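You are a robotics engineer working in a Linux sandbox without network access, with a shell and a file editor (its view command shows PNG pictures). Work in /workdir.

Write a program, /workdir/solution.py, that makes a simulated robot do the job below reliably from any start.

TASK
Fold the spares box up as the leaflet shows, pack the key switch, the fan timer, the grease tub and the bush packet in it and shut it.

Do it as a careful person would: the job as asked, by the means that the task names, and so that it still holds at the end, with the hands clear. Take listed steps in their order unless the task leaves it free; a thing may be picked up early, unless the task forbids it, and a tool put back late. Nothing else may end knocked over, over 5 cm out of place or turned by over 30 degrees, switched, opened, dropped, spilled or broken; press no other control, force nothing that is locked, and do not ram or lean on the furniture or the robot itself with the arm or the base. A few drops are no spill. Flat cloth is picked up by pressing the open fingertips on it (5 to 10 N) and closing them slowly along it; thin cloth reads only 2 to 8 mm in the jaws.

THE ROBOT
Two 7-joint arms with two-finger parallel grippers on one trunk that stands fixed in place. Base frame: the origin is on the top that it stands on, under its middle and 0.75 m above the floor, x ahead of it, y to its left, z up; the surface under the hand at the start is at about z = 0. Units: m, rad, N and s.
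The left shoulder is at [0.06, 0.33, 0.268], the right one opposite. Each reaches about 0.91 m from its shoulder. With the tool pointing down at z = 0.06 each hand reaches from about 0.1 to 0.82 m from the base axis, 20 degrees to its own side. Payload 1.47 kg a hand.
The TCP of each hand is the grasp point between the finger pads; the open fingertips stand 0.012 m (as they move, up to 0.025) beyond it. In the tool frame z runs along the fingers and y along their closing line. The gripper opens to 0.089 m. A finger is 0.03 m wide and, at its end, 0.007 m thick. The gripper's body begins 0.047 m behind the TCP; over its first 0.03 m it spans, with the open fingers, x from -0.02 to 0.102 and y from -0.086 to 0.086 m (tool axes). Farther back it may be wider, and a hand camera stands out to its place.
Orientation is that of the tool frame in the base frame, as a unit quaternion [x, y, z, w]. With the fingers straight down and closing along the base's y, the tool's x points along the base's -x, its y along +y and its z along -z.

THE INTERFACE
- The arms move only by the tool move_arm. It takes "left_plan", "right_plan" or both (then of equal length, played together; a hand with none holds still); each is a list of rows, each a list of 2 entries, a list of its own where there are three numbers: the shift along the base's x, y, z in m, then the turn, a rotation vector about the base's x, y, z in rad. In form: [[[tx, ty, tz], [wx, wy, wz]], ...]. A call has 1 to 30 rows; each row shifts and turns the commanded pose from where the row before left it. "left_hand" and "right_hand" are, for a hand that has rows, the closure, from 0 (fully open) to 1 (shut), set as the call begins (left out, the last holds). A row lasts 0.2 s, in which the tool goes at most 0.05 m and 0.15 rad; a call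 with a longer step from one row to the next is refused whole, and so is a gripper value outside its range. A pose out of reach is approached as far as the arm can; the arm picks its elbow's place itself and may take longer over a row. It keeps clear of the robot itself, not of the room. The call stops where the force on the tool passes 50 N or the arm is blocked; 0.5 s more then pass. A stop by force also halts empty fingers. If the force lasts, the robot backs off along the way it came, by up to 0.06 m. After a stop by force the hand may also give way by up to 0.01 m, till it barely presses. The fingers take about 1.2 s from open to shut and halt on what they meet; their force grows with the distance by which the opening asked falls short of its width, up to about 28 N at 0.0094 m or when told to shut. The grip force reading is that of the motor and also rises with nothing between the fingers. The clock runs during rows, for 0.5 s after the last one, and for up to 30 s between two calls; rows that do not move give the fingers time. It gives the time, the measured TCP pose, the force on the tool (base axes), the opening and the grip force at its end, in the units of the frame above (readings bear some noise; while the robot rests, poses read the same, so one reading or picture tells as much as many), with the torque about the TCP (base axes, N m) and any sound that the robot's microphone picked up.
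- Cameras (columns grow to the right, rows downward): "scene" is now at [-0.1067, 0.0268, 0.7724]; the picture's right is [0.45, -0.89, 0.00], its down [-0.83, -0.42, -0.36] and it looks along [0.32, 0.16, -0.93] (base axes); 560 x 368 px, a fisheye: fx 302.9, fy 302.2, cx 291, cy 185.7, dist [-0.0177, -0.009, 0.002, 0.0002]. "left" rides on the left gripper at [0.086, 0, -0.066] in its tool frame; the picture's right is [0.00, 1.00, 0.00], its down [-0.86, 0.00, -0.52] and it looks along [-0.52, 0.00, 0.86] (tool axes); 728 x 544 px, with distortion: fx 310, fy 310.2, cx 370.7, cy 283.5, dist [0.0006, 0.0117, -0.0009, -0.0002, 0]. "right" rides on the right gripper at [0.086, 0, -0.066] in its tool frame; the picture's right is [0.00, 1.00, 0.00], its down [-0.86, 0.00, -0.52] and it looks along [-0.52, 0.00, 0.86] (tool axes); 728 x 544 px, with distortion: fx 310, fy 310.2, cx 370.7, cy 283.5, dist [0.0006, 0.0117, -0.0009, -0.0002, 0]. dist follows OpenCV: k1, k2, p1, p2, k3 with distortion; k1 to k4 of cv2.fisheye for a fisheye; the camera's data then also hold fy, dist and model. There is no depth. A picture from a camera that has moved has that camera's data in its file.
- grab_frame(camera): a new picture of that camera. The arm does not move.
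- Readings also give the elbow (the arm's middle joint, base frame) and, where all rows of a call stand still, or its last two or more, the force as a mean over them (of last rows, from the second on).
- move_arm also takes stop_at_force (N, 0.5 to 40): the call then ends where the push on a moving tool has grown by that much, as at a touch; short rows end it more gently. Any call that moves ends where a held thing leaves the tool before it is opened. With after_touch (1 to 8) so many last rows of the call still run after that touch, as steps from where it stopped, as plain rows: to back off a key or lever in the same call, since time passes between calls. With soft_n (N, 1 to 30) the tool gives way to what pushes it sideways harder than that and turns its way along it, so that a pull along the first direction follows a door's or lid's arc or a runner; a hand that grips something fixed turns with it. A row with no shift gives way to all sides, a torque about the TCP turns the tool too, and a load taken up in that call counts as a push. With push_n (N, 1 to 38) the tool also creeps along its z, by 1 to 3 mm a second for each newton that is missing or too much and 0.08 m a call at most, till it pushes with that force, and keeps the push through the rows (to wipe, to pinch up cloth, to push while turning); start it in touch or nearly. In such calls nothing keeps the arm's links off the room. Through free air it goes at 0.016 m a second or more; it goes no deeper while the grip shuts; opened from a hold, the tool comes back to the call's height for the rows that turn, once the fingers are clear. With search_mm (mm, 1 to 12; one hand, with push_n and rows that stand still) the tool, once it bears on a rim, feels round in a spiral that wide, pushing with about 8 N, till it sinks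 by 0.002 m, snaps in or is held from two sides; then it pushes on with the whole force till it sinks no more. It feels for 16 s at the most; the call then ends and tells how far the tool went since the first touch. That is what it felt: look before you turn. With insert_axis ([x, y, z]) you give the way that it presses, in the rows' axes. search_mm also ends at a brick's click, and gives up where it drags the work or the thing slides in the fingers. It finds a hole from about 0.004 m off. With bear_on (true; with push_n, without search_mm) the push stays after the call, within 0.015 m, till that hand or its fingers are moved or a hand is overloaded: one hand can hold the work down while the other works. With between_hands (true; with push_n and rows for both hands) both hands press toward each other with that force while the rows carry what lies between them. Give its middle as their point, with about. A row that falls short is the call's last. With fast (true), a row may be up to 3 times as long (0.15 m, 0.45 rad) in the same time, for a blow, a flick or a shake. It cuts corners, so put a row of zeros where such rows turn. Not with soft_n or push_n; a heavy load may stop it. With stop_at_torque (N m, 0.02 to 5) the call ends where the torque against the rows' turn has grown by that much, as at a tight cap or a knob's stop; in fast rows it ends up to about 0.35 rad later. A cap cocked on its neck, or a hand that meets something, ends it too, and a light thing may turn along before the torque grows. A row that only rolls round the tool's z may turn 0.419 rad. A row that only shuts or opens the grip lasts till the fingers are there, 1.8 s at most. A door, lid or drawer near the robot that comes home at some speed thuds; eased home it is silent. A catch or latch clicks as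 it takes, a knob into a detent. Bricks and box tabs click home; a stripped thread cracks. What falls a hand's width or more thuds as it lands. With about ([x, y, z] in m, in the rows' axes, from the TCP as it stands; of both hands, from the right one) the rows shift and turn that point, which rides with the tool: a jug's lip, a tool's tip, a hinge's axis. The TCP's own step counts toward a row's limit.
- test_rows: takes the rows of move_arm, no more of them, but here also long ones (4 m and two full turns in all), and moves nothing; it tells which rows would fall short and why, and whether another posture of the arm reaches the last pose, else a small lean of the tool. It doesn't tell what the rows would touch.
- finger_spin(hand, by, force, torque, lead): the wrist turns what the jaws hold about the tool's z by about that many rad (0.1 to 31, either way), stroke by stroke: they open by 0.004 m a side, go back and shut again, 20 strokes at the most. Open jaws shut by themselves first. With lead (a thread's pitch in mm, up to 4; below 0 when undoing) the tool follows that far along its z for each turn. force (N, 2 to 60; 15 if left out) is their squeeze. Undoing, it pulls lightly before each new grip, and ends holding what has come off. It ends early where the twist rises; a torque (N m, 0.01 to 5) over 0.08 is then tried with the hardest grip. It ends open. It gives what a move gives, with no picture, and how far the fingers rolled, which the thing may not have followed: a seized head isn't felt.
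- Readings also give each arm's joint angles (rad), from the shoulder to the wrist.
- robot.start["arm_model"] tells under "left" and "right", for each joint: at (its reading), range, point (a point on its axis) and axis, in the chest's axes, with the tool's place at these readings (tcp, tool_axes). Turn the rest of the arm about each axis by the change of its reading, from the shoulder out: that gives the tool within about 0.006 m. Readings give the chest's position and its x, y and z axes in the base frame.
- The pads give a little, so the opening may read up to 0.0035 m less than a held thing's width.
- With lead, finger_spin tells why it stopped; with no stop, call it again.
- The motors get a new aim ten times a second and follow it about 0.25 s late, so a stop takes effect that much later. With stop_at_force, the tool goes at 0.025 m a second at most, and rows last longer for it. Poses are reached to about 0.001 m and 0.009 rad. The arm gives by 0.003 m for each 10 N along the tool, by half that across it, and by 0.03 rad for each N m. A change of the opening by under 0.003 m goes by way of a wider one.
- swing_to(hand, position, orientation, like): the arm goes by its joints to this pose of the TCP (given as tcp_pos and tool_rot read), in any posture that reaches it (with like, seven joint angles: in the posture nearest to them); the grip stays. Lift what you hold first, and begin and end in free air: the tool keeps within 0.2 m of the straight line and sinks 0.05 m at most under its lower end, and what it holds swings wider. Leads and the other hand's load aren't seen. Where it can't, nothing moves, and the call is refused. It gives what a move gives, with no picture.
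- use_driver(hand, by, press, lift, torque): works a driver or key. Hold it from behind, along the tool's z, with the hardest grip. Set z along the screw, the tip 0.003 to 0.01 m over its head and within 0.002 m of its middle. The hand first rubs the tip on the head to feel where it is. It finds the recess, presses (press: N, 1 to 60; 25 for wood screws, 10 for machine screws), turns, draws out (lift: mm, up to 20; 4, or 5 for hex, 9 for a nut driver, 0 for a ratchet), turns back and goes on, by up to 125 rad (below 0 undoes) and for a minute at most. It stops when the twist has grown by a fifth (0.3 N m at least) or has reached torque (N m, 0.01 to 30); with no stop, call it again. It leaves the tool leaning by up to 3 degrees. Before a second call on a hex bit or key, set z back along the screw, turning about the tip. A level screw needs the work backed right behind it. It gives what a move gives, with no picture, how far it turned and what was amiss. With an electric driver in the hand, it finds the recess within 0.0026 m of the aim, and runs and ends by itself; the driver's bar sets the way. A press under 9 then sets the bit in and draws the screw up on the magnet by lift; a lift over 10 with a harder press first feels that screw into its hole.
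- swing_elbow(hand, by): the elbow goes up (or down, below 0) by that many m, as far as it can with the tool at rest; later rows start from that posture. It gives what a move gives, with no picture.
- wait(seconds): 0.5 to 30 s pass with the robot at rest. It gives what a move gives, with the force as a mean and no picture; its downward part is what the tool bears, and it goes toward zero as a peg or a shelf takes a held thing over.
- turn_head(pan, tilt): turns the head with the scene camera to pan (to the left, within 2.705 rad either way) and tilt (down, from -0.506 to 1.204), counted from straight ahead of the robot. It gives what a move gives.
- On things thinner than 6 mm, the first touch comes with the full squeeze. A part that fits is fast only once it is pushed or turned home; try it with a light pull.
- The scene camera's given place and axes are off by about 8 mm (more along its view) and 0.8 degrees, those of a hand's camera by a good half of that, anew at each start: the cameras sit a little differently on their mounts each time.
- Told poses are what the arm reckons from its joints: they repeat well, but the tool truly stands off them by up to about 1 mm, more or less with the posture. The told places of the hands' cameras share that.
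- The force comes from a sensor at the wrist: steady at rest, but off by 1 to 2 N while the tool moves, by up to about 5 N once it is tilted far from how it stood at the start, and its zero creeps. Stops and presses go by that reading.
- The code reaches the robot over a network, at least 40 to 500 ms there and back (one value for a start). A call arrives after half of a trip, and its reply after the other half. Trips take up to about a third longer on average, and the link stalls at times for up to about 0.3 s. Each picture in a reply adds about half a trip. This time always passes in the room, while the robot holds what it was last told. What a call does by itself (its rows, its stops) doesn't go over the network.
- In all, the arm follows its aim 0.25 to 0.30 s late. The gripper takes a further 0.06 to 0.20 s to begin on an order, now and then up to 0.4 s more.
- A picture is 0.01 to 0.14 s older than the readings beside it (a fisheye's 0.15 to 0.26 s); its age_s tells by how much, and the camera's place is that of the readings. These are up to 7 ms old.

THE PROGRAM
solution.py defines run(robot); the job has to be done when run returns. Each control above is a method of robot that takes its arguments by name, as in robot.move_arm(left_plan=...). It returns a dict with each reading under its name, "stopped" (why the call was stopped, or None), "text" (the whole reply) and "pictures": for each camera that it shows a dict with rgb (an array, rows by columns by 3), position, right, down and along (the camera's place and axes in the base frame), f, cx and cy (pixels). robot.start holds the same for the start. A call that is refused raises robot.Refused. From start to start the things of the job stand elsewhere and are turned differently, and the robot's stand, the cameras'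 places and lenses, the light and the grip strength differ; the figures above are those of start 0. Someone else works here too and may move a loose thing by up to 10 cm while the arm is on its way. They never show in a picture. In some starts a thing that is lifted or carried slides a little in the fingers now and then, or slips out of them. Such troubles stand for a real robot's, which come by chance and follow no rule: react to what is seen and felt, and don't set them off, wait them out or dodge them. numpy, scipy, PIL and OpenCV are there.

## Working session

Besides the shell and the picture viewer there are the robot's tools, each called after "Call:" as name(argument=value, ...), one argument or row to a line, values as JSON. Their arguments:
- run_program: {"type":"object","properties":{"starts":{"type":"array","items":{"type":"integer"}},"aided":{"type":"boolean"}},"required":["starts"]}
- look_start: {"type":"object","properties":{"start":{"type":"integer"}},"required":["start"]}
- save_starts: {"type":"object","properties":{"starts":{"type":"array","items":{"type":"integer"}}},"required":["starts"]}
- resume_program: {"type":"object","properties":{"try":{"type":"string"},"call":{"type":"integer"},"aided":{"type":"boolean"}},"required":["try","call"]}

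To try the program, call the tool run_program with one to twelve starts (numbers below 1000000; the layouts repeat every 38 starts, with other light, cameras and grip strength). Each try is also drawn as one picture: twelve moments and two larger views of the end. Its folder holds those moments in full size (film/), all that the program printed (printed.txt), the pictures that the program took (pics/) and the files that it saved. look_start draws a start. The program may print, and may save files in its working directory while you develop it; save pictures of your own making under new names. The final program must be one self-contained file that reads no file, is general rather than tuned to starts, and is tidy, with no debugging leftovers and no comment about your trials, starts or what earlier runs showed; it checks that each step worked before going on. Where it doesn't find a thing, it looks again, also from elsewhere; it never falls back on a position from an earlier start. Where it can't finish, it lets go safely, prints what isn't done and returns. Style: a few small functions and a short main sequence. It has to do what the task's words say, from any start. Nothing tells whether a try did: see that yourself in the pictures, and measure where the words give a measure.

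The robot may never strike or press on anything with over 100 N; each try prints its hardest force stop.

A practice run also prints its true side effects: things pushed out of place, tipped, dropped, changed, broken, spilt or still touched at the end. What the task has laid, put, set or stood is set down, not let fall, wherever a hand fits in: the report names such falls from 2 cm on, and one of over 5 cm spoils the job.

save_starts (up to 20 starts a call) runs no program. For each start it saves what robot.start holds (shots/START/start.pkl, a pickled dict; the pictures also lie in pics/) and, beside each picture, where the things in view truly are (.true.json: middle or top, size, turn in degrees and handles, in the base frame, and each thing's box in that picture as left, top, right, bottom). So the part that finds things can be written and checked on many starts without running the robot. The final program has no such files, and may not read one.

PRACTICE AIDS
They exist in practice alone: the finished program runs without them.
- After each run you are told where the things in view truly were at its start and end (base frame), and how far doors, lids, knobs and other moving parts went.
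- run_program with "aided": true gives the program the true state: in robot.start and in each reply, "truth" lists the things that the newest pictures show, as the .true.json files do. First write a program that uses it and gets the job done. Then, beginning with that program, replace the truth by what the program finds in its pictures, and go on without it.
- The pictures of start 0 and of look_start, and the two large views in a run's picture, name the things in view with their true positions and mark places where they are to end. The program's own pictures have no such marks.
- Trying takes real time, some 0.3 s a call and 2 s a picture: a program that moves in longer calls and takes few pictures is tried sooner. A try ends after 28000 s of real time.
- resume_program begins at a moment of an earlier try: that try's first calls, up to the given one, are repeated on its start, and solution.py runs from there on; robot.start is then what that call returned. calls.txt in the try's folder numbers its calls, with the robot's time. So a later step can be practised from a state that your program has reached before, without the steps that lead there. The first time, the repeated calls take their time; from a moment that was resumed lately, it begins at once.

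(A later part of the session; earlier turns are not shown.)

Call:
run_program(
  starts=[0,1,5,7,10,13,15,23,27,29,31,34],
  aided=true,
)

```text
start 0: the program ran to its end; ended at 921 s after 533 calls; force stops 0; side effects: none; picture: runs/046_start0/film.png
truly, at the start (base frame, m): spares box middle [0.213, -0.179, 0.002], turned 167.0 degrees; key switch middle [0.248, 0.241, 0.022], turned -175.0 degrees; spares box inside top [0.213, -0.18, 0.003], turned 167.0 degrees; fan timer middle [0.271, 0.153, 0.024], turned -175.0 degrees; grease tub middle [0.176, 0.139, 0.022], turned -175.0 degrees; bush packet middle [0.152, 0.228, 0.019], turned -85.0 degrees; box leaflet middle [0.591, -0.155, 0.133], turned -86.0 degrees; spares box left front ear middle [0.341, -0.109, 0.002], turned to -0.0 degrees (shut 90.0, open 0.0); spares box left side middle [0.319, -0.203, 0.002], turned to 0.0 degrees (shut 90.0, open 0.0); spares box inner wall middle [0.246, -0.037, 0.002], turned to 0.0 degrees (shut 90.0, open 0.0); spares box wall top middle [0.24, -0.062, 0.002], turned to -0.0 degrees (shut 90.0, open 0.0); spares box front wall middle [0.234, -0.087, 0.002], turned to -0.0 degrees (shut 90.0, open 0.0); spares tray middle [0.217, 0.188, 0.007], turned -175.0 degrees; spares box left back ear middle [0.298, -0.295, 0.002], turned to 0.0 degrees (shut 90.0, open 0.0); rim cap middle [0.442, 0.235, 0.645], turned -90.0 degrees; rim cap middle [0.442, 0.28, 0.645], turned -90.0 degrees
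truly, at the end (base frame, m): key switch middle [0.248, 0.241, 0.022], turned -175.0 degrees; spares box inside top [0.354, 0.01, 0.003], turned 179.0 degrees; fan timer middle [0.271, 0.153, 0.024], turned -175.0 degrees; grease tub middle [0.176, 0.139, 0.022], turned -175.0 degrees; bush packet middle [0.152, 0.228, 0.019], turned -85.0 degrees; spares box wall top middle [0.355, 0.08, 0.047], turned to 87.0 degrees (shut 90.0, open 0.0); spares box lid middle [0.354, 0.007, 0.046], turned to 90.8 degrees (shut 90.0, open 0.0); spares box lid flap middle [0.355, 0.073, 0.027], turned to 89.3 degrees (shut 90.0, open 0.0); spares box inner wall middle [0.355, 0.077, 0.025], turned to 92.1 degrees (shut 90.0, open 0.0); spares box front wall middle [0.355, 0.084, 0.024], turned to 89.3 degrees (shut 90.0, open 0.0); spares box back wall middle [0.353, -0.06, 0.024], turned to 89.7 degrees (shut 90.0, open 0.0); spares box right lid wing middle [0.271, 0.011, 0.029], turned to 87.5 degrees (shut 90.0, open 0.0); spares box left lid wing middle [0.437, 0.008, 0.029], turned to 87.5 degrees (shut 90.0, open 0.0); spares box right side middle [0.267, 0.013, 0.024], turned to 89.2 degrees (shut 90.0, open 0.0); spares box left side middle [0.441, 0.01, 0.024], turned to 89.3 degrees (shut 90.0, open 0.0); box leaflet middle [0.591, -0.155, 0.133], turned -86.0 degrees
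truly, parts that move: spares box left front ear turns from 90 (shut) to 0 (open) degrees: -0 at the start, -27.9 to 169 on the way, 89.6 at the end; spares box left side turns from 90 (shut) to 0 (open) degrees: 0 at the start, 0 to 146.7 on the way, 89.3 at the end; spares box inner wall turns from 90 (shut) to 0 (open) degrees: 0 at the start, -1.7 to 108.3 on the way, 92.1 at the end; spares box wall top turns from 90 (shut) to 0 (open) degrees: -0 at the start, -0.1 to 97.8 on the way, 87 at the end; spares box front wall turns from 90 (shut) to 0 (open) degrees: -0 at the start, -0.1 to 91 on the way, 89.3 at the end; spares box left back ear turns from 90 (shut) to 0 (open) degrees: 0 at the start, -27.9 to 170.1 on the way, 96.2 at the end; spares box right front ear turns from 90 (shut) to 0 (open) degrees: -0 at the start, -25.1 to 150.6 on the way, 89.6 at the end; spares box back wall turns from 90 (shut) to 0 (open) degrees: -0 at the start, -0.2 to 90.8 on the way, 89.7 at the end

start 1: the program ran to its end; ended at 1144 s after 583 calls; force stops 0; side effects: spares box flap is still touched; picture: runs/046_start1/film.png
truly, at the start (base frame, m): spares box middle [0.203, 0.147, 0.002], turned 160.0 degrees; key switch middle [0.154, 0.594, 0.022], turned -81.0 degrees; spares box inside top [0.203, 0.145, 0.003], turned 160.0 degrees; fan timer middle [0.241, 0.622, 0.024], turned -81.0 degrees; grease tub middle [0.26, 0.529, 0.022], turned -81.0 degrees; bush packet middle [0.173, 0.499, 0.019], turned 9.0 degrees; spares tray middle [0.209, 0.567, 0.007], turned -81.0 degrees; spares box left side middle [0.306, 0.11, 0.002], turned to 0.0 degrees (shut 90.0, open 0.0); rim cap middle [0.442, 0.07, 0.645], turned -90.0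 degrees; spares box left back ear middle [0.275, 0.022, 0.002], turned to 0.0 degrees (shut 90.0, open 0.0); rim cap middle [0.442, 0.025, 0.645], turned -90.0 degrees; rim cap middle [0.442, -0.02, 0.645], turned -90.0 degrees; spares box left front ear middle [0.339, 0.201, 0.002], turned to -0.0 degrees (shut 90.0, open 0.0); box leaflet middle [0.58, 0.241, 0.133], turned -90.0 degrees; fan vane middle [0.442, 0.14, 0.655], turned 0.0 degrees; spinner nut middle [0.522, 0.125, 0.649], turned -90.0 degrees
truly, at the end (base frame, m): spares box middle [0.38, 0.444, 0.002], turned -166.0 degrees; key switch middle [0.148, 0.604, 0.022], turned -77.0 degrees; spares box inside top [0.381, 0.443, 0.003], turned -166.0 degrees; fan timer middle [0.232, 0.638, 0.024], turned -78.0 degrees; grease tub middle [0.258, 0.546, 0.022], turned -78.0 degrees; bush packet middle [0.175, 0.511, 0.019], turned 13.0 degrees; spares box lid flap middle [0.405, 0.345, 0.173], turned to 82.4 degrees (shut 90.0, open 0.0); spares box lid middle [0.407, 0.338, 0.103], turned to 30.2 degrees (shut 90.0, open 0.0); spares box right lid wing middle [0.319, 0.332, 0.108], turned to 74.1 degrees (shut 90.0, open 0.0); spares box left lid wing middle [0.484, 0.374, 0.108], turned to 82.9 degrees (shut 90.0, open 0.0); spares box back wall middle [0.401, 0.361, 0.019], turned to 51.2 degrees (shut 90.0, open 0.0); spares box wall top middle [0.364, 0.511, 0.047], turned to 87.4 degrees (shut 90.0, open 0.0); spares box right back ear middle [0.337, 0.362, 0.024], turned to 86.1 degrees (shut 90.0, open 0.0); spares box left back ear middle [0.456, 0.398, 0.024], turned to 102.1 degrees (shut 90.0, open 0.0); spares box inner wall middle [0.365, 0.507, 0.025], turned to 91.7 degrees (shut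 90.0, open 0.0); spares box front wall middle [0.363, 0.514, 0.024], turned to 89.3 degrees (shut 90.0, open 0.0)
truly, parts that move: spares box left side turns from 90 (shut) to 0 (open) degrees: 0 at the start, 0 to 146.7 on the way, 89 at the end; spares box left back ear turns from 90 (shut) to 0 (open) degrees: 0 at the start, -27.9 to 172 on the way, 102.1 at the end; spares box left front ear turns from 90 (shut) to 0 (open) degrees: -0 at the start, -27.9 to 169.7 on the way, 89.6 at the end; spares box back wall turns from 90 (shut) to 0 (open) degrees: -0 at the start, -0.8 to 91.4 on the way, 51.2 at the end; spares box left lid wing turns from 90 (shut) to 0 (open) degrees: 0 at the start, -0.1 to 141.2 on the way, 82.9 at the end; spares box front wall turns from 90 (shut) to 0 (open) degrees: -0 at the start, -0 to 91.2 on the way, 89.3 at the end; spares box lid turns from 90 (shut) to 0 (open) degrees: 0 at the start, -0.2 to 44.8 on the way, 30.2 at the end; spares box wall top turns from 90 (shut) to 0 (open) degrees: -0 at the start, -0.1 to 98.4 on the way, 87.4 at the end

start 5: the program ran to its end; ended at 955 s after 553 calls; force stops 5, the hardest at 54 N; side effects: none; picture: runs/046_start5/film.png
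truly, at the start (base frame, m): spares box middle [0.232, -0.153, 0.002], turned 97.0 degrees; key switch middle [0.275, 0.174, 0.022], turned 161.0 degrees; spares box inside top [0.231, -0.153, 0.003], turned 97.0 degrees; fan timer middle [0.26, 0.084, 0.024], turned 161.0 degrees; grease tub middle [0.168, 0.11, 0.022], turned 161.0 degrees; bush packet middle [0.181, 0.201, 0.019], turned -109.0 degrees; spares box inner wall middle [0.377, -0.135, 0.002], turned to 0.0 degrees (shut 90.0, open 0.0); spares box wall top middle [0.352, -0.138, 0.002], turned to -0.0 degrees (shut 90.0, open 0.0); spares box front wall middle [0.326, -0.141, 0.002], turned to -0.0 degrees (shut 90.0, open 0.0); box leaflet middle [0.601, -0.04, 0.133], turned -85.0 degrees; spares box right front ear middle [0.315, -0.033, 0.002], turned to -0.0 degrees (shut 90.0, open 0.0); fan vane middle [0.442, -0.09, 0.655], turned 0.0 degrees; spares box left front ear middle [0.342, -0.249, 0.002], turned to -0.0 degrees (shut 90.0, open 0.0); fan vane middle [0.442, -0.16, 0.655], turned 0.0 degrees; rim cap middle [0.442, -0.23, 0.645], turned -90.0 degrees; fan vane middle [0.442, -0.02, 0.655], turned 0.0 degrees
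truly, at the end (base frame, m): spares box middle [0.372, 0.004, 0.002], turned -151.0 degrees; key switch middle [0.265, 0.201, 0.022], turned 164.0 degrees; spares box inside top [0.373, 0.002, 0.003], turned -151.0 degrees; fan timer middle [0.255, 0.112, 0.024], turned 165.0 degrees; grease tub middle [0.162, 0.131, 0.022], turned 165.0 degrees; bush packet middle [0.17, 0.222, 0.019], turned -106.0 degrees; spares box lid flap middle [0.436, -0.112, 0.168], turned to 83.4 degrees (shut 90.0, open 0.0); spares box lid middle [0.433, -0.106, 0.097], turned to 21.7 degrees (shut 90.0, open 0.0); spares box right lid wing middle [0.349, -0.135, 0.106], turned to 72.5 degrees (shut 90.0, open 0.0); spares box left lid wing middle [0.502, -0.052, 0.106], turned to 72.8 degrees (shut 90.0, open 0.0); spares box wall top middle [0.34, 0.064, 0.047], turned to 85.7 degrees (shut 90.0, open 0.0); spares box inner wall middle [0.341, 0.06, 0.025], turned to 93.3 degrees (shut 90.0, open 0.0); spares box front wall middle [0.338, 0.067, 0.024], turned to 89.4 degrees (shut 90.0, open 0.0); spares box left front ear middle [0.391, 0.092, 0.025], turned to 89.6 degrees (shut 90.0, open 0.0); spares box right front ear middle [0.288, 0.036, 0.025], turned to 89.6 degrees (shut 90.0, open 0.0); spares box left side middle [0.449, 0.045, 0.024], turned to 88.9 degrees (shut 90.0, open 0.0)
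truly, parts that move: spares box inner wall turns from 90 (shut) to 0 (open) degrees: 0 at the start, -0.4 to 109.4 on the way, 93.3 at the end; spares box wall top turns from 90 (shut) to 0 (open) degrees: -0 at the start, -0.1 to 97.3 on the way, 85.7 at the end; spares box front wall turns from 90 (shut) to 0 (open) degrees: -0 at the start, -0 to 92.4 on the way, 89.4 at the end; spares box right front ear turns from 90 (shut) to 0 (open) degrees: -0 at the start, -24.4 to 151.8 on the way, 89.6 at the end; spares box left front ear turns from 90 (shut) to 0 (open) degrees: -0 at the start, -25.4 to 168.1 on the way, 89.6 at the end; spares box right side turns from 90 (shut) to 0 (open) degrees: 0 at the start, 0 to 145 on the way, 89 at the end; spares box left side turns from 90 (shut) to 0 (open) degrees: 0 at the start, 0 to 145.5 on the way, 88.9 at the end; spares box back wall turns from 90 (shut) to 0 (open) degrees: -0 at the start, -0.2 to 91.7 on the way, 91.1 at the end

start 7: the program ran to its end; ended at 1054 s after 549 calls; force stops 0; side effects: none; picture: runs/046_start7/film.png
truly, at the start (base frame, m): spares box middle [0.192, -0.145, 0.002], turned -100.0 degrees; key switch middle [0.311, 0.335, 0.022], turned -163.0 degrees; spares box inside top [0.193, -0.145, 0.003], turned -100.0 degrees; fan timer middle [0.351, 0.253, 0.024], turned -163.0 degrees; grease tub middle [0.262, 0.221, 0.022], turned -163.0 degrees; bush packet middle [0.219, 0.302, 0.019], turned -73.0 degrees; box leaflet middle [0.607, -0.035, 0.133], turned -92.0 degrees; spares box left lid wing middle [0.392, -0.08, 0.002], turned to 0.0 degrees (shut 90.0, open 0.0); spares box left back ear middle [0.303, -0.054, 0.002], turned to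 0.0 degrees (shut 90.0, open 0.0); spares box lid flap middle [0.455, -0.192, 0.002], turned to 0.0 degrees (shut 90.0, open 0.0); spares box lid middle [0.372, -0.177, 0.002], turned to 0.0 degrees (shut 90.0, open 0.0); spares box left side middle [0.211, -0.038, 0.002], turned to 0.0 degrees (shut 90.0, open 0.0); spares box back wall middle [0.285, -0.161, 0.002], turned to -0.0 degrees (shut 90.0, open 0.0); spares tray middle [0.292, 0.277, 0.007], turned -163.0 degrees; spares box right lid wing middle [0.358, -0.275, 0.002], turned to 0.0 degrees (shut 90.0, open 0.0); fan head tray middle [0.56, -0.02, 0.645], turned -90.0 degrees
truly, at the end (base frame, m): key switch middle [0.311, 0.335, 0.022], turned -163.0 degrees; spares box inside top [0.352, 0.058, 0.003], turned 179.0 degrees; fan timer middle [0.351, 0.253, 0.024], turned -163.0 degrees; grease tub middle [0.262, 0.221, 0.022], turned -163.0 degrees; bush packet middle [0.219, 0.302, 0.019], turned -73.0 degrees; spares box wall top middle [0.354, 0.128, 0.047], turned to 86.3 degrees (shut 90.0, open 0.0); spares box lid middle [0.352, 0.054, 0.045], turned to 92.3 degrees (shut 90.0, open 0.0); spares box lid flap middle [0.354, 0.12, 0.025], turned to 87.8 degrees (shut 90.0, open 0.0); spares box inner wall middle [0.354, 0.124, 0.025], turned to 92.7 degrees (shut 90.0, open 0.0); spares box front wall middle [0.354, 0.131, 0.024], turned to 89.4 degrees (shut 90.0, open 0.0); spares box back wall middle [0.351, -0.012, 0.024], turned to 89.0 degrees (shut 90.0, open 0.0); spares box left lid wing middle [0.435, 0.055, 0.028], turned to 87.6 degrees (shut 90.0, open 0.0); spares box right lid wing middle [0.27, 0.058, 0.028], turned to 87.6 degrees (shut 90.0, open 0.0); spares box left side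 middle [0.439, 0.058, 0.024], turned to 89.4 degrees (shut 90.0, open 0.0); spares box right side middle [0.266, 0.061, 0.024], turned to 89.3 degrees (shut 90.0, open 0.0); spares tray middle [0.292, 0.277, 0.007], turned -163.0 degrees
truly, parts that move: spares box left lid wing turns from 90 (shut) to 0 (open) degrees: 0 at the start, -0.1 to 147.3 on the way, 87.6 at the end; spares box left back ear turns from 90 (shut) to 0 (open) degrees: 0 at the start, -27.9 to 169 on the way, 95.2 at the end; spares box lid flap turns from 90 (shut) to 0 (open) degrees: 0 at the start, 0 to 130.6 on the way, 87.8 at the end; spares box lid turns from 90 (shut) to 0 (open) degrees: 0 at the start, -0.3 to 92.3 on the way, 92.3 at the end; spares box left side turns from 90 (shut) to 0 (open) degrees: 0 at the start, -0.1 to 146.7 on the way, 89.4 at the end; spares box back wall turns from 90 (shut) to 0 (open) degrees: -0 at the start, -0.2 to 90.8 on the way, 89 at the end; spares box right lid wing turns from 90 (shut) to 0 (open) degrees: 0 at the start, 0 to 144.3 on the way, 87.6 at the end; spares box left front ear turns from 90 (shut) to 0 (open) degrees: -0 at the start, -27.9 to 171.5 on the way, 89.6 at the end

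start 10: the program ran to its end; ended at 962 s after 561 calls; force stops 7, the hardest at 60 N; side effects: none; picture: runs/046_start10/film.png
truly, at the start (base frame, m): spares box middle [0.173, -0.137, 0.002], turned -145.0 degrees; key switch middle [0.261, 0.188, 0.022], turned -56.0 degrees; spares box inside top [0.174, -0.138, 0.003], turned -145.0 degrees; fan timer middle [0.327, 0.251, 0.024], turned -56.0 degrees; grease tub middle [0.385, 0.175, 0.022], turned -56.0 degrees; bush packet middle [0.32, 0.11, 0.019], turned 34.0 degrees; box leaflet middle [0.607, -0.132, 0.133], turned -87.0 degrees; spares box left back ear middle [0.316, -0.151, 0.002], turned to 0.0 degrees (shut 90.0, open 0.0); spares box left lid wing middle [0.361, -0.232, 0.002], turned to 0.0 degrees (shut 90.0, open 0.0); rim cap middle [0.442, 0.28, 0.645], turned -90.0 degrees; rim cap middle [0.442, 0.235, 0.645], turned -90.0 degrees; spares box left side middle [0.263, -0.074, 0.002], turned to 0.0 degrees (shut 90.0, open 0.0); spares tray middle [0.322, 0.187, 0.007], turned -56.0 degrees; rim cap middle [0.442, 0.19, 0.645], turned -90.0 degrees; fan vane middle [0.442, 0.12, 0.655], turned 0.0 degrees; spares box left front ear middle [0.207, 0.005, 0.002], turned to -0.0 degrees (shut 90.0, open 0.0)
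truly, at the end (base frame, m): spares box middle [0.358, 0.041, 0.002], turned -153.0 degrees; key switch middle [0.259, 0.224, 0.022], turned -61.0 degrees; spares box inside top [0.359, 0.04, 0.003], turned -153.0 degrees; fan timer middle [0.331, 0.279, 0.024], turned -62.0 degrees; grease tub middle [0.38, 0.198, 0.022], turned -62.0 degrees; bush packet middle [0.311, 0.172, 0.019], turned 31.0 degrees; spares box lid flap middle [0.42, -0.077, 0.169], turned to 77.1 degrees (shut 90.0, open 0.0); spares box lid middle [0.416, -0.07, 0.097], turned to 21.7 degrees (shut 90.0, open 0.0); spares box right lid wing middle [0.332, -0.097, 0.106], turned to 72.5 degrees (shut 90.0, open 0.0); spares box left lid wing middle [0.486, -0.017, 0.106], turned to 73.7 degrees (shut 90.0, open 0.0); spares box wall top middle [0.327, 0.102, 0.047], turned to 85.8 degrees (shut 90.0, open 0.0); spares box inner wall middle [0.328, 0.099, 0.025], turned to 93.2 degrees (shut 90.0, open 0.0); spares box front wall middle [0.325, 0.105, 0.024], turned to 89.4 degrees (shut 90.0, open 0.0); spares box left front ear middle [0.378, 0.129, 0.025], turned to 89.6 degrees (shut 90.0, open 0.0); spares box right front ear middle [0.275, 0.075, 0.025], turned to 89.6 degrees (shut 90.0, open 0.0); spares box left side middle [0.435, 0.081, 0.024], turned to 88.9 degrees (shut 90.0, open 0.0)
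truly, parts that move: spares box left back ear turns from 90 (shut) to 0 (open) degrees: 0 at the start, -27.9 to 172 on the way, 106.5 at the end; spares box left lid wing turns from 90 (shut) to 0 (open) degrees: 0 at the start, 0 to 141.3 on the way, 73.7 at the end; spares box left side turns from 90 (shut) to 0 (open) degrees: 0 at the start, 0 to 146.8 on the way, 88.9 at the end; spares box left front ear turns from 90 (shut) to 0 (open) degrees: -0 at the start, -27.9 to 169.8 on the way, 89.6 at the end; spares box back wall turns from 90 (shut) to 0 (open) degrees: -0 at the start, -0.2 to 91.7 on the way, 91.2 at the end; spares box front wall turns from 90 (shut) to 0 (open) degrees: -0 at the start, -0 to 91.3 on the way, 89.4 at the end; spares box lid turns from 90 (shut) to 0 (open) degrees: 0 at the start, -0.2 to 42.7 on the way, 21.7 at the end; spares box wall top turns from 90 (shut) to 0 (open) degrees: -0 at the start, -0.2 to 97.5 on the way, 85.8 at the end

start 13: the program ran to its end; ended at 680 s after 387 calls; force stops 0; side effects: none; picture: runs/046_start13/film.png
truly, at the start (base frame, m): spares box middle [0.207, 0.224, 0.002], turned -176.0 degrees; key switch middle [0.314, 0.584, 0.022], turned 129.0 degrees; spares box inside top [0.207, 0.222, 0.003], turned -176.0 degrees; fan timer middle [0.253, 0.516, 0.024], turned 129.0 degrees; grease tub middle [0.19, 0.587, 0.022], turned 129.0 degrees; bush packet middle [0.249, 0.657, 0.019], turned -141.0 degrees; box leaflet middle [0.584, 0.1, 0.133], turned -82.0 degrees; spares box left lid wing middle [0.319, 0.045, 0.002], turned to 0.0 degrees (shut 90.0, open 0.0); spares box left back ear middle [0.323, 0.138, 0.002], turned to 0.0 degrees (shut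 90.0, open 0.0); spares box lid middle [0.221, 0.041, 0.002], turned to 0.0 degrees (shut 90.0, open 0.0); spares box lid flap middle [0.227, -0.043, 0.002], turned to 0.0 degrees (shut 90.0, open 0.0); spares box left side middle [0.316, 0.232, 0.002], turned to 0.0 degrees (shut 90.0, open 0.0); blue work shorts middle [0.39, -0.255, 0.029], its own corners (two of the hem, then the upper outer ends) [[0.356, -0.301, 0.002], [0.452, -0.29, 0.001], [0.458, -0.296, 0.035], [0.391, -0.342, 0.001]], the middle of its top edge [0.479, -0.244, 0.055], 24% lying open; spares box back wall middle [0.214, 0.13, 0.002], turned to -0.0 degrees (shut 90.0, open 0.0); spares tray middle [0.253, 0.58, 0.007], turned 129.0 degrees; fan vane middle [0.442, 0.21, 0.655], turned 0.0 degrees
truly, at the end (base frame, m): spares box middle [0.325, 0.216, 0.002], turned 178.0 degrees; key switch middle [0.314, 0.584, 0.022], turned 129.0 degrees; spares box inside top [0.325, 0.214, 0.003], turned 178.0 degrees; fan timer middle [0.253, 0.516, 0.024], turned 129.0 degrees; grease tub middle [0.19, 0.587, 0.022], turned 129.0 degrees; bush packet middle [0.249, 0.657, 0.019], turned -141.0 degrees; spares box inner wall middle [0.329, 0.317, 0.035], turned to 63.5 degrees (shut 90.0, open 0.0); spares box right front ear middle [0.268, 0.286, 0.026], turned to 90.4 degrees (shut 90.0, open 0.0); spares box left front ear middle [0.388, 0.278, 0.026], turned to 96.7 degrees (shut 90.0, open 0.0); spares box wall top middle [0.33, 0.332, 0.016], turned to 57.2 degrees (shut 90.0, open 0.0); spares box front wall middle [0.329, 0.309, 0.007], turned to 14.2 degrees (shut 90.0, open 0.0); spares box right side middle [0.236, 0.22, 0.024], turned to 85.0 degrees (shut 90.0, open 0.0); spares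 box right back ear middle [0.259, 0.149, 0.026], turned to 87.2 degrees (shut 90.0, open 0.0); spares box lid middle [0.317, 0.033, 0.002], turned to -0.2 degrees (shut 90.0, open 0.0); spares box left back ear middle [0.385, 0.148, 0.026], turned to 96.3 degrees (shut 90.0, open 0.0); spares box left side middle [0.413, 0.212, 0.024], turned to 84.9 degrees (shut 90.0, open 0.0)
truly, parts that move: spares box left lid wing turns from 90 (shut) to 0 (open) degrees: 0 at the start, 0 to 0.1 on the way, 0 at the end; spares box left back ear turns from 90 (shut) to 0 (open) degrees: 0 at the start, -26.4 to 169.1 on the way, 96.3 at the end; spares box lid turns from 90 (shut) to 0 (open) degrees: 0 at the start, -0.7 to 0 on the way, -0.2 at the end; spares box lid flap turns from 90 (shut) to 0 (open) degrees: 0 at the start, 0 to 0 on the way, -0 at the end; spares box left side turns from 90 (shut) to 0 (open) degrees: 0 at the start, -0.1 to 145.7 on the way, 84.9 at the end; spares box back wall turns from 90 (shut) to 0 (open) degrees: -0 at the start, -0.5 to 7.9 on the way, 0.2 at the end; spares box right lid wing turns from 90 (shut) to 0 (open) degrees: 0 at the start, 0 to 0.1 on the way, 0.1 at the end; spares box right back ear turns from 90 (shut) to 0 (open) degrees: 0 at the start, -24.4 to 148.9 on the way, 87.2 at the end

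start 15: the program ran to its end; ended at 821 s after 456 calls; force stops 0; side effects: none; picture: runs/046_start15/film.png
truly, at the start (base frame, m): spares box middle [0.142, -0.171, 0.002], turned -103.0 degrees; key switch middle [0.258, 0.062, 0.022], turned 83.0 degrees; spares box inside top [0.144, -0.172, 0.003], turned -103.0 degrees; fan timer middle [0.167, 0.058, 0.024], turned 83.0 degrees; grease tub middle [0.173, 0.153, 0.022], turned 83.0 degrees; bush packet middle [0.264, 0.159, 0.019], turned 173.0 degrees; spares box lid flap middle [0.403, -0.232, 0.002], turned to 0.0 degrees (shut 90.0, open 0.0); box leaflet middle [0.623, -0.216, 0.133], turned -93.0 degrees; spares box lid middle [0.321, -0.213, 0.002], turned to 0.0 degrees (shut 90.0, open 0.0); spares tray middle [0.212, 0.103, 0.007], turned 83.0 degrees; fan vane middle [0.442, -0.26, 0.655], turned 0.0 degrees; fan vane middle [0.442, -0.19, 0.655], turned 0.0 degrees; rim cap middle [0.442, -0.33, 0.645], turned -90.0 degrees; spares box right lid wing middle [0.301, -0.31, 0.002], turned to 0.0 degrees (shut 90.0, open 0.0); spares box left lid wing middle [0.346, -0.117, 0.002], turned to 0.0 degrees (shut 90.0, open 0.0); spinner nut middle [0.522, -0.275, 0.649], turned -90.0 degrees
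truly, at the end (base frame, m): key switch middle [0.258, 0.062, 0.022], turned 83.0 degrees; spares box inside top [0.357, -0.109, 0.003], turned 178.0 degrees; fan timer middle [0.167, 0.058, 0.024], turned 83.0 degrees; grease tub middle [0.173, 0.153, 0.022], turned 83.0 degrees; bush packet middle [0.264, 0.159, 0.019], turned 173.0 degrees; spares box wall top middle [0.359, -0.039, 0.047], turned to 86.4 degrees (shut 90.0, open 0.0); spares box lid middle [0.356, -0.113, 0.043], turned to 93.1 degrees (shut 90.0, open 0.0); spares box inner wall middle [0.359, -0.043, 0.025], turned to 92.6 degrees (shut 90.0, open 0.0); spares box front wall middle [0.359, -0.035, 0.024], turned to 89.4 degrees (shut 90.0, open 0.0); spares box lid flap middle [0.359, -0.046, 0.022], turned to 87.0 degrees (shut 90.0, open 0.0); spares box back wall middle [0.354, -0.179, 0.024], turned to 89.6 degrees (shut 90.0, open 0.0); spares box right lid wing middle [0.274, -0.108, 0.026], turned to 87.6 degrees (shut 90.0, open 0.0); spares box left lid wing middle [0.439, -0.114, 0.026], turned to 87.7 degrees (shut 90.0, open 0.0); spares box right side middle [0.27, -0.104, 0.024], turned to 89.5 degrees (shut 90.0, open 0.0); spares box left side middle [0.443, -0.11, 0.024], turned to 89.8 degrees (shut 90.0, open 0.0); box leaflet middle [0.623, -0.216, 0.133], turned -93.0 degrees
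truly, parts that move: spares box lid flap turns from 90 (shut) to 0 (open) degrees: 0 at the start, 0 to 142.7 on the way, 87 at the end; spares box lid turns from 90 (shut) to 0 (open) degrees: 0 at the start, -0.2 to 93.1 on the way, 93.1 at the end; spares box right lid wing turns from 90 (shut) to 0 (open) degrees: 0 at the start, 0 to 145.4 on the way, 87.6 at the end; spares box left lid wing turns from 90 (shut) to 0 (open) degrees: 0 at the start, 0 to 148.3 on the way, 87.7 at the end; spares box back wall turns from 90 (shut) to 0 (open) degrees: -0 at the start, -0.8 to 90.8 on the way, 89.6 at the end; spares box right back ear turns from 90 (shut) to 0 (open) degrees: 0 at the start, -25.2 to 157.5 on the way, 89.5 at the end; spares box left back ear turns from 90 (shut) to 0 (open) degrees: 0 at the start, -27.6 to 171.6 on the way, 96.8 at the end; spares box right side turns from 90 (shut) to 0 (open) degrees: 0 at the start, 0 to 145.3 on the way, 89.5 at the end

start 23: the program ran to its end; ended at 995 s after 607 calls; force stops 3, the hardest at 57 N; side effects: none; picture: runs/046_start23/film.png
truly, at the start (base frame, m): spares box middle [0.189, -0.158, 0.002], turned -62.0 degrees; key switch middle [0.23, 0.217, 0.022], turned 17.0 degrees; spares box inside top [0.19, -0.157, 0.003], turned -62.0 degrees; fan timer middle [0.189, 0.299, 0.024], turned 17.0 degrees; grease tub middle [0.278, 0.332, 0.022], turned 17.0 degrees; bush packet middle [0.321, 0.251, 0.019], turned 107.0 degrees; box leaflet middle [0.586, -0.001, 0.133], turned -83.0 degrees; spares box lid flap middle [0.426, -0.033, 0.002], turned to 0.0 degrees (shut 90.0, open 0.0); spares box lid middle [0.351, -0.072, 0.002], turned to 0.0 degrees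 (shut 90.0, open 0.0); spares box left lid wing middle [0.307, 0.017, 0.002], turned to 0.0 degrees (shut 90.0, open 0.0); spares box right lid wing middle [0.399, -0.158, 0.002], turned to 0.0 degrees (shut 90.0, open 0.0); fan head tray middle [0.56, -0.02, 0.645], turned -90.0 degrees; fan vane middle [0.442, 0.05, 0.655], turned 0.0 degrees; spares box back wall middle [0.272, -0.114, 0.002], turned to -0.0 degrees (shut 90.0, open 0.0); fan vane middle [0.442, -0.02, 0.655], turned 0.0 degrees; spares box left back ear middle [0.221, -0.017, 0.002], turned to 0.0 degrees (shut 90.0, open 0.0)
truly, at the end (base frame, m): spares box middle [0.37, 0.167, 0.002], turned -159.0 degrees; key switch middle [0.224, 0.243, 0.022], turned 21.0 degrees; spares box inside top [0.371, 0.165, 0.003], turned -159.0 degrees; fan timer middle [0.179, 0.322, 0.024], turned 21.0 degrees; grease tub middle [0.266, 0.359, 0.022], turned 20.0 degrees; bush packet middle [0.313, 0.281, 0.019], turned 110.0 degrees; spares box lid flap middle [0.416, 0.044, 0.169], turned to 81.6 degrees (shut 90.0, open 0.0); spares box lid middle [0.414, 0.05, 0.098], turned to 21.9 degrees (shut 90.0, open 0.0); spares box right lid wing middle [0.328, 0.033, 0.106], turned to 73.3 degrees (shut 90.0, open 0.0); spares box left lid wing middle [0.487, 0.094, 0.106], turned to 82.9 degrees (shut 90.0, open 0.0); spares box wall top middle [0.346, 0.231, 0.047], turned to 86.2 degrees (shut 90.0, open 0.0); spares box inner wall middle [0.348, 0.227, 0.025], turned to 92.9 degrees (shut 90.0, open 0.0); spares box front wall middle [0.345, 0.234, 0.024], turned to 89.4 degrees (shut 90.0, open 0.0); spares box right front ear middle [0.292, 0.21, 0.025], turned to 89.6 degrees (shut 90.0, open 0.0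); box leaflet middle [0.59, 0.0, 0.133], turned -83.0 degrees; spares box left front ear middle [0.401, 0.251, 0.025], turned to 89.6 degrees (shut 90.0, open 0.0)
truly, parts that move: spares box lid flap turns from 90 (shut) to 0 (open) degrees: 0 at the start, 0 to 139.4 on the way, 81.6 at the end; spares box lid turns from 90 (shut) to 0 (open) degrees: 0 at the start, -0.2 to 42.9 on the way, 21.9 at the end; spares box left lid wing turns from 90 (shut) to 0 (open) degrees: 0 at the start, 0 to 142.8 on the way, 82.9 at the end; spares box right lid wing turns from 90 (shut) to 0 (open) degrees: 0 at the start, -0.1 to 139 on the way, 73.3 at the end; spares box back wall turns from 90 (shut) to 0 (open) degrees: -0 at the start, -0.4 to 91.5 on the way, 91.3 at the end; spares box left back ear turns from 90 (shut) to 0 (open) degrees: 0 at the start, -27.9 to 168.8 on the way, 107.7 at the end; spares box left side turns from 90 (shut) to 0 (open) degrees: 0 at the start, 0 to 146.8 on the way, 89.1 at the end; spares box right back ear turns from 90 (shut) to 0 (open) degrees: 0 at the start, -25.8 to 157.5 on the way, 107.2 at the end

start 27: the program ran to its end; ended at 1208 s after 615 calls; force stops 5, the hardest at 57 N; side effects: none; picture: runs/046_start27/film.png
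truly, at the start (base frame, m): spares box middle [0.049, -0.157, 0.002], turned -85.0 degrees; key switch middle [0.22, 0.107, 0.022], turned 8.0 degrees; spares box inside top [0.051, -0.157, 0.003], turned -85.0 degrees; fan timer middle [0.193, 0.194, 0.024], turned 8.0 degrees; grease tub middle [0.287, 0.212, 0.022], turned 8.0 degrees; bush packet middle [0.315, 0.125, 0.019], turned 98.0 degrees; box leaflet middle [0.544, -0.146, 0.133], turned -85.0 degrees; spares box lid flap middle [0.316, -0.135, 0.002], turned to 0.0 degrees (shut 90.0, open 0.0); spares box lid middle [0.232, -0.142, 0.002], turned to -0.0 degrees (shut 90.0, open 0.0); spares box right lid wing middle [0.243, -0.24, 0.002], turned to 0.0 degrees (shut 90.0, open 0.0); spares tray middle [0.248, 0.161, 0.007], turned 8.0 degrees; spares box left lid wing middle [0.227, -0.043, 0.002], turned to 0.0 degrees (shut 90.0, open 0.0); rim cap middle [0.392, 0.23, 0.645], turned -90.0 degrees; rim cap middle [0.392, 0.185, 0.645], turned -90.0 degrees; fan head tray middle [0.51, -0.07, 0.645], turned -90.0 degrees; rim cap middle [0.392, 0.14, 0.645], turned -90.0 degrees
truly, at the end (base frame, m): spares box middle [0.355, 0.056, 0.002], turned -167.0 degrees; key switch middle [0.219, 0.15, 0.022], turned 14.0 degrees; spares box inside top [0.355, 0.054, 0.003], turned -167.0 degrees; fan timer middle [0.184, 0.233, 0.024], turned 14.0 degrees; grease tub middle [0.275, 0.259, 0.022], turned 12.0 degrees; bush packet middle [0.311, 0.175, 0.019], turned 103.0 degrees; spares box lid flap middle [0.385, -0.073, 0.168], turned to 82.5 degrees (shut 90.0, open 0.0); spares box lid middle [0.383, -0.066, 0.097], turned to 21.6 degrees (shut 90.0, open 0.0); spares box right lid wing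 middle [0.295, -0.072, 0.106], turned to 72.9 degrees (shut 90.0, open 0.0); spares box left lid wing middle [0.464, -0.033, 0.106], turned to 73.5 degrees (shut 90.0, open 0.0); spares box wall top middle [0.339, 0.122, 0.047], turned to 86.5 degrees (shut 90.0, open 0.0); spares box inner wall middle [0.34, 0.119, 0.025], turned to 92.6 degrees (shut 90.0, open 0.0); spares box front wall middle [0.339, 0.126, 0.024], turned to 89.4 degrees (shut 90.0, open 0.0); spares box right front ear middle [0.282, 0.109, 0.025], turned to 89.6 degrees (shut 90.0, open 0.0); spares box left front ear middle [0.396, 0.135, 0.025], turned to 89.6 degrees (shut 90.0, open 0.0); box leaflet middle [0.558, -0.145, 0.133], turned -89.0 degrees
truly, parts that move: spares box lid flap turns from 90 (shut) to 0 (open) degrees: 0 at the start, 0 to 141 on the way, 82.5 at the end; spares box lid turns from 90 (shut) to 0 (open) degrees: -0 at the start, -0.1 to 42.7 on the way, 21.6 at the end; spares box right lid wing turns from 90 (shut) to 0 (open) degrees: 0 at the start, 0 to 132.7 on the way, 72.9 at the end; spares box left lid wing turns from 90 (shut) to 0 (open) degrees: 0 at the start, 0 to 135.4 on the way, 73.5 at the end; spares box back wall turns from 90 (shut) to 0 (open) degrees: -0 at the start, -0.4 to 91.7 on the way, 91.3 at the end; spares box left back ear turns from 90 (shut) to 0 (open) degrees: 0 at the start, -27.9 to 170.5 on the way, 107.9 at the end; spares box right back ear turns from 90 (shut) to 0 (open) degrees: 0 at the start, -27.9 to 158.9 on the way, 107.4 at the end; spares box left side turns from 90 (shut) to 0 (open) degrees: 0 at the start, 0 to 146.7 on the way, 89.1 at the end

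start 29: the program ran to its end; ended at 886 s after 465 calls; force stops 0; side effects: none; picture: runs/046_start29/film.png
truly, at the start (base frame, m): spares box middle [0.129, -0.16, 0.002], turned -88.0 degrees; key switch middle [0.305, 0.176, 0.022], turned 165.0 degrees; spares box inside top [0.131, -0.16, 0.003], turned -88.0 degrees; fan timer middle [0.297, 0.085, 0.024], turned 165.0 degrees; grease tub middle [0.204, 0.104, 0.022], turned 165.0 degrees; bush packet middle [0.21, 0.195, 0.019], turned -105.0 degrees; spares box left lid wing middle [0.312, -0.055, 0.002], turned to 0.0 degrees (shut 90.0, open 0.0); spares box lid middle [0.312, -0.154, 0.002], turned to 0.0 degrees (shut 90.0, open 0.0); spares tray middle [0.259, 0.136, 0.007], turned 165.0 degrees; box leaflet middle [0.535, -0.149, 0.133], turned -102.0 degrees; spares box left back ear middle [0.219, -0.048, 0.002], turned to 0.0 degrees (shut 90.0, open 0.0); rim cap middle [0.392, 0.185, 0.645], turned -90.0 degrees; rim cap middle [0.392, 0.14, 0.645], turned -90.0 degrees; spares box lid flap middle [0.396, -0.152, 0.002], turned to 0.0 degrees (shut 90.0, open 0.0); spares box back wall middle [0.223, -0.157, 0.002], turned to -0.0 degrees (shut 90.0, open 0.0); rim cap middle [0.392, 0.23, 0.645], turned -90.0 degrees
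truly, at the end (base frame, m): key switch middle [0.305, 0.176, 0.022], turned 165.0 degrees; spares box inside top [0.302, -0.086, 0.003], turned 179.0 degrees; fan timer middle [0.297, 0.085, 0.024], turned 165.0 degrees; grease tub middle [0.204, 0.104, 0.022], turned 165.0 degrees; bush packet middle [0.21, 0.195, 0.019], turned -105.0 degrees; spares box wall top middle [0.303, -0.016, 0.047], turned to 86.3 degrees (shut 90.0, open 0.0); spares box lid middle [0.302, -0.09, 0.043], turned to 94.3 degrees (shut 90.0, open 0.0); spares box inner wall middle [0.303, -0.019, 0.025], turned to 92.8 degrees (shut 90.0, open 0.0); spares box front wall middle [0.303, -0.012, 0.024], turned to 89.4 degrees (shut 90.0, open 0.0); spares box lid flap middle [0.303, -0.024, 0.022], turned to 85.5 degrees (shut 90.0, open 0.0); spares box back wall middle [0.3, -0.156, 0.024], turned to 88.5 degrees (shut 90.0, open 0.0); spares box right lid wing middle [0.219, -0.087, 0.026], turned to 87.6 degrees (shut 90.0, open 0.0); spares box left lid wing middle [0.384, -0.09, 0.026], turned to 87.7 degrees (shut 90.0, open 0.0); spares box right side middle [0.215, -0.082, 0.024], turned to 89.6 degrees (shut 90.0, open 0.0); spares box left side middle [0.388, -0.086, 0.024], turned to 90.0 degrees (shut 90.0, open 0.0); spares tray middle [0.259, 0.136, 0.007], turned 165.0 degrees
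truly, parts that move: spares box left lid wing turns from 90 (shut) to 0 (open) degrees: 0 at the start, 0 to 146.8 on the way, 87.7 at the end; spares box lid turns from 90 (shut) to 0 (open) degrees: 0 at the start, -0.1 to 94.3 on the way, 94.3 at the end; spares box left back ear turns from 90 (shut) to 0 (open) degrees: 0 at the start, -26.3 to 172 on the way, 98.2 at the end; spares box lid flap turns from 90 (shut) to 0 (open) degrees: 0 at the start, 0 to 131.5 on the way, 85.5 at the end; spares box back wall turns from 90 (shut) to 0 (open) degrees: -0 at the start, -0.7 to 90.9 on the way, 88.5 at the end; spares box right lid wing turns from 90 (shut) to 0 (open) degrees: 0 at the start, -0.1 to 147.7 on the way, 87.6 at the end; spares box left side turns from 90 (shut) to 0 (open) degrees: 0 at the start, 0 to 145.7 on the way, 90 at the end; spares box right back ear turns from 90 (shut) to 0 (open) degrees: 0 at the start, -22.8 to 157.7 on the way, 89.6 at the end

start 31: the program ran to its end; ended at 979 s after 572 calls; force stops 6, the hardest at 56 N; side effects: spares tray was pushed out of place; picture: runs/046_start31/film.png
truly, at the start (base frame, m): spares box middle [0.165, -0.098, 0.002], turned -119.0 degrees; key switch middle [0.279, 0.314, 0.022], turned -178.0 degrees; spares box inside top [0.166, -0.099, 0.003], turned -119.0 degrees; fan timer middle [0.297, 0.225, 0.024], turned -178.0 degrees; grease tub middle [0.203, 0.217, 0.022], turned -178.0 degrees; bush packet middle [0.182, 0.306, 0.019], turned -88.0 degrees; box leaflet middle [0.608, -0.017, 0.133], turned -90.0 degrees; spares box left lid wing middle [0.375, -0.102, 0.002], turned to 0.0 degrees (shut 90.0, open 0.0); spares box left back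 ear middle [0.3, -0.048, 0.002], turned to 0.0 degrees (shut 90.0, open 0.0); spares box left side middle [0.218, -0.003, 0.002], turned to 0.0 degrees (shut 90.0, open 0.0); spares box lid middle [0.325, -0.187, 0.002], turned to 0.0 degrees (shut 90.0, open 0.0); spares tray middle [0.246, 0.263, 0.007], turned -178.0 degrees; spares box back wall middle [0.247, -0.144, 0.002], turned to -0.0 degrees (shut 90.0, open 0.0); spares box lid flap middle [0.399, -0.228, 0.002], turned to 0.0 degrees (shut 90.0, open 0.0); spares box left front ear middle [0.133, 0.044, 0.002], turned to -0.0 degrees (shut 90.0, open 0.0); fan vane middle [0.442, 0.05, 0.655], turned 0.0 degrees
truly, at the end (base frame, m): spares box middle [0.378, 0.166, 0.002], turned -168.0 degrees; key switch middle [0.261, 0.368, 0.022], turned -169.0 degrees; spares box inside top [0.379, 0.164, 0.003], turned -168.0 degrees; fan timer middle [0.294, 0.282, 0.024], turned -169.0 degrees; grease tub middle [0.203, 0.26, 0.022], turned -167.0 degrees; bush packet middle [0.168, 0.343, 0.019], turned -77.0 degrees; spares box lid flap middle [0.406, 0.036, 0.17], turned to 76.0 degrees (shut 90.0, open 0.0); spares box lid middle [0.404, 0.044, 0.097], turned to 21.7 degrees (shut 90.0, open 0.0); spares box right lid wing middle [0.316, 0.04, 0.106], turned to 73.0 degrees (shut 90.0, open 0.0); spares box left lid wing middle [0.486, 0.075, 0.106], turned to 74.0 degrees (shut 90.0, open 0.0); spares box wall top middle [0.364, 0.233, 0.047], turned to 86.6 degrees (shut 90.0, open 0.0); spares box inner wall middle [0.365, 0.229, 0.025], turned to 92.5 degrees (shut 90.0, open 0.0); spares box front wall middle [0.364, 0.236, 0.024], turned to 89.4 degrees (shut 90.0, open 0.0); spares box right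 front ear middle [0.307, 0.221, 0.025], turned to 89.6 degrees (shut 90.0, open 0.0); spares box left front ear middle [0.422, 0.245, 0.025], turned to 89.6 degrees (shut 90.0, open 0.0); spares box right side middle [0.293, 0.148, 0.024], turned to 88.9 degrees (shut 90.0, open 0.0)
truly, parts that move: spares box left lid wing turns from 90 (shut) to 0 (open) degrees: 0 at the start, -0.1 to 140.9 on the way, 74 at the end; spares box left back ear turns from 90 (shut) to 0 (open) degrees: 0 at the start, -27.9 to 165.9 on the way, 105.6 at the end; spares box left side turns from 90 (shut) to 0 (open) degrees: 0 at the start, -0.1 to 146.8 on the way, 89.1 at the end; spares box lid turns from 90 (shut) to 0 (open) degrees: 0 at the start, -0.2 to 42.7 on the way, 21.7 at the end; spares box back wall turns from 90 (shut) to 0 (open) degrees: -0 at the start, -0.2 to 91.6 on the way, 91.2 at the end; spares box lid flap turns from 90 (shut) to 0 (open) degrees: 0 at the start, 0 to 130.1 on the way, 76 at the end; spares box left front ear turns from 90 (shut) to 0 (open) degrees: -0 at the start, -28 to 171.1 on the way, 89.6 at the end; spares box front wall turns from 90 (shut) to 0 (open) degrees: -0 at the start, -0 to 92 on the way, 89.4 at the end

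start 34: the program ran to its end; ended at 1100 s after 620 calls; force stops 4, the hardest at 59 N; side effects: none; picture: runs/046_start34/film.png
truly, at the start (base frame, m): spares box middle [0.191, -0.11, 0.002], turned -78.0 degrees; key switch middle [0.283, 0.133, 0.022], turned 76.0 degrees; spares box inside top [0.193, -0.11, 0.003], turned -78.0 degrees; fan timer middle [0.192, 0.14, 0.024], turned 76.0 degrees; grease tub middle [0.209, 0.233, 0.022], turned 76.0 degrees; bush packet middle [0.301, 0.229, 0.019], turned 166.0 degrees; spares box lid middle [0.37, -0.072, 0.002], turned to 0.0 degrees (shut 90.0, open 0.0); spares box lid flap middle [0.453, -0.054, 0.002], turned to 0.0 degrees (shut 90.0, open 0.0); spares box left lid wing middle [0.352, 0.026, 0.002], turned to 0.0 degrees (shut 90.0, open 0.0); spares box back wall middle [0.283, -0.09, 0.002], turned to -0.0 degrees (shut 90.0, open 0.0); spares box right lid wing middle [0.394, -0.168, 0.002], turned to 0.0 degrees (shut 90.0, open 0.0); spares box left back ear middle [0.26, 0.016, 0.002], turned to 0.0 degrees (shut 90.0, open 0.0); spares box right back ear middle [0.306, -0.197, 0.002], turned to 0.0 degrees (shut 90.0, open 0.0); box leaflet middle [0.596, -0.24, 0.133], turned -99.0 degrees; fan vane middle [0.442, -0.05, 0.655], turned 0.0 degrees; fan vane middle [0.442, -0.12, 0.655], turned 0.0 degrees
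truly, at the end (base frame, m): spares box middle [0.374, 0.059, 0.002], turned -177.0 degrees; key switch middle [0.285, 0.192, 0.022], turned 91.0 degrees; spares box inside top [0.374, 0.057, 0.003], turned -177.0 degrees; fan timer middle [0.197, 0.178, 0.024], turned 91.0 degrees; grease tub middle [0.19, 0.272, 0.022], turned 91.0 degrees; bush packet middle [0.28, 0.289, 0.019], turned 180.0 degrees; spares box lid flap middle [0.382, -0.074, 0.17], turned to 76.7 degrees (shut 90.0, open 0.0); spares box lid middle [0.381, -0.066, 0.097], turned to 21.7 degrees (shut 90.0, open 0.0); spares box right lid wing middle [0.294, -0.057, 0.106], turned to 72.6 degrees (shut 90.0, open 0.0); spares box left lid wing middle [0.467, -0.047, 0.106], turned to 73.1 degrees (shut 90.0, open 0.0); spares box wall top middle [0.37, 0.127, 0.047], turned to 86.1 degrees (shut 90.0, open 0.0); spares box inner wall middle [0.37, 0.123, 0.025], turned to 93.0 degrees (shut 90.0, open 0.0); spares box front wall middle [0.37, 0.13, 0.024], turned to 89.4 degrees (shut 90.0, open 0.0); spares box right front ear middle [0.312, 0.123, 0.025], turned to 89.6 degrees (shut 90.0, open 0.0); spares box left front ear middle [0.428, 0.13, 0.025], turned to 89.6 degrees (shut 90.0, open 0.0); spares box right side middle [0.287, 0.053, 0.024], turned to 88.9 degrees (shut 90.0, open 0.0)
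truly, parts that move: spares box lid turns from 90 (shut) to 0 (open) degrees: 0 at the start, -0.3 to 42.7 on the way, 21.7 at the end; spares box lid flap turns from 90 (shut) to 0 (open) degrees: 0 at the start, 0 to 130.4 on the way, 76.7 at the end; spares box left lid wing turns from 90 (shut) to 0 (open) degrees: 0 at the start, -0.1 to 134.9 on the way, 73.1 at the end; spares box back wall turns from 90 (shut) to 0 (open) degrees: -0 at the start, -0.2 to 91.7 on the way, 91.4 at the end; spares box right lid wing turns from 90 (shut) to 0 (open) degrees: 0 at the start, -0.1 to 133.5 on the way, 72.6 at the end; spares box left back ear turns from 90 (shut) to 0 (open) degrees: 0 at the start, -27.9 to 172 on the way, 109.7 at the end; spares box right back ear turns from 90 (shut) to 0 (open) degrees: 0 at the start, -27.1 to 160.1 on the way, 109 at the end; spares box left side turns from 90 (shut) to 0 (open) degrees: 0 at the start, 0 to 146.7 on the way, 89 at the end
```

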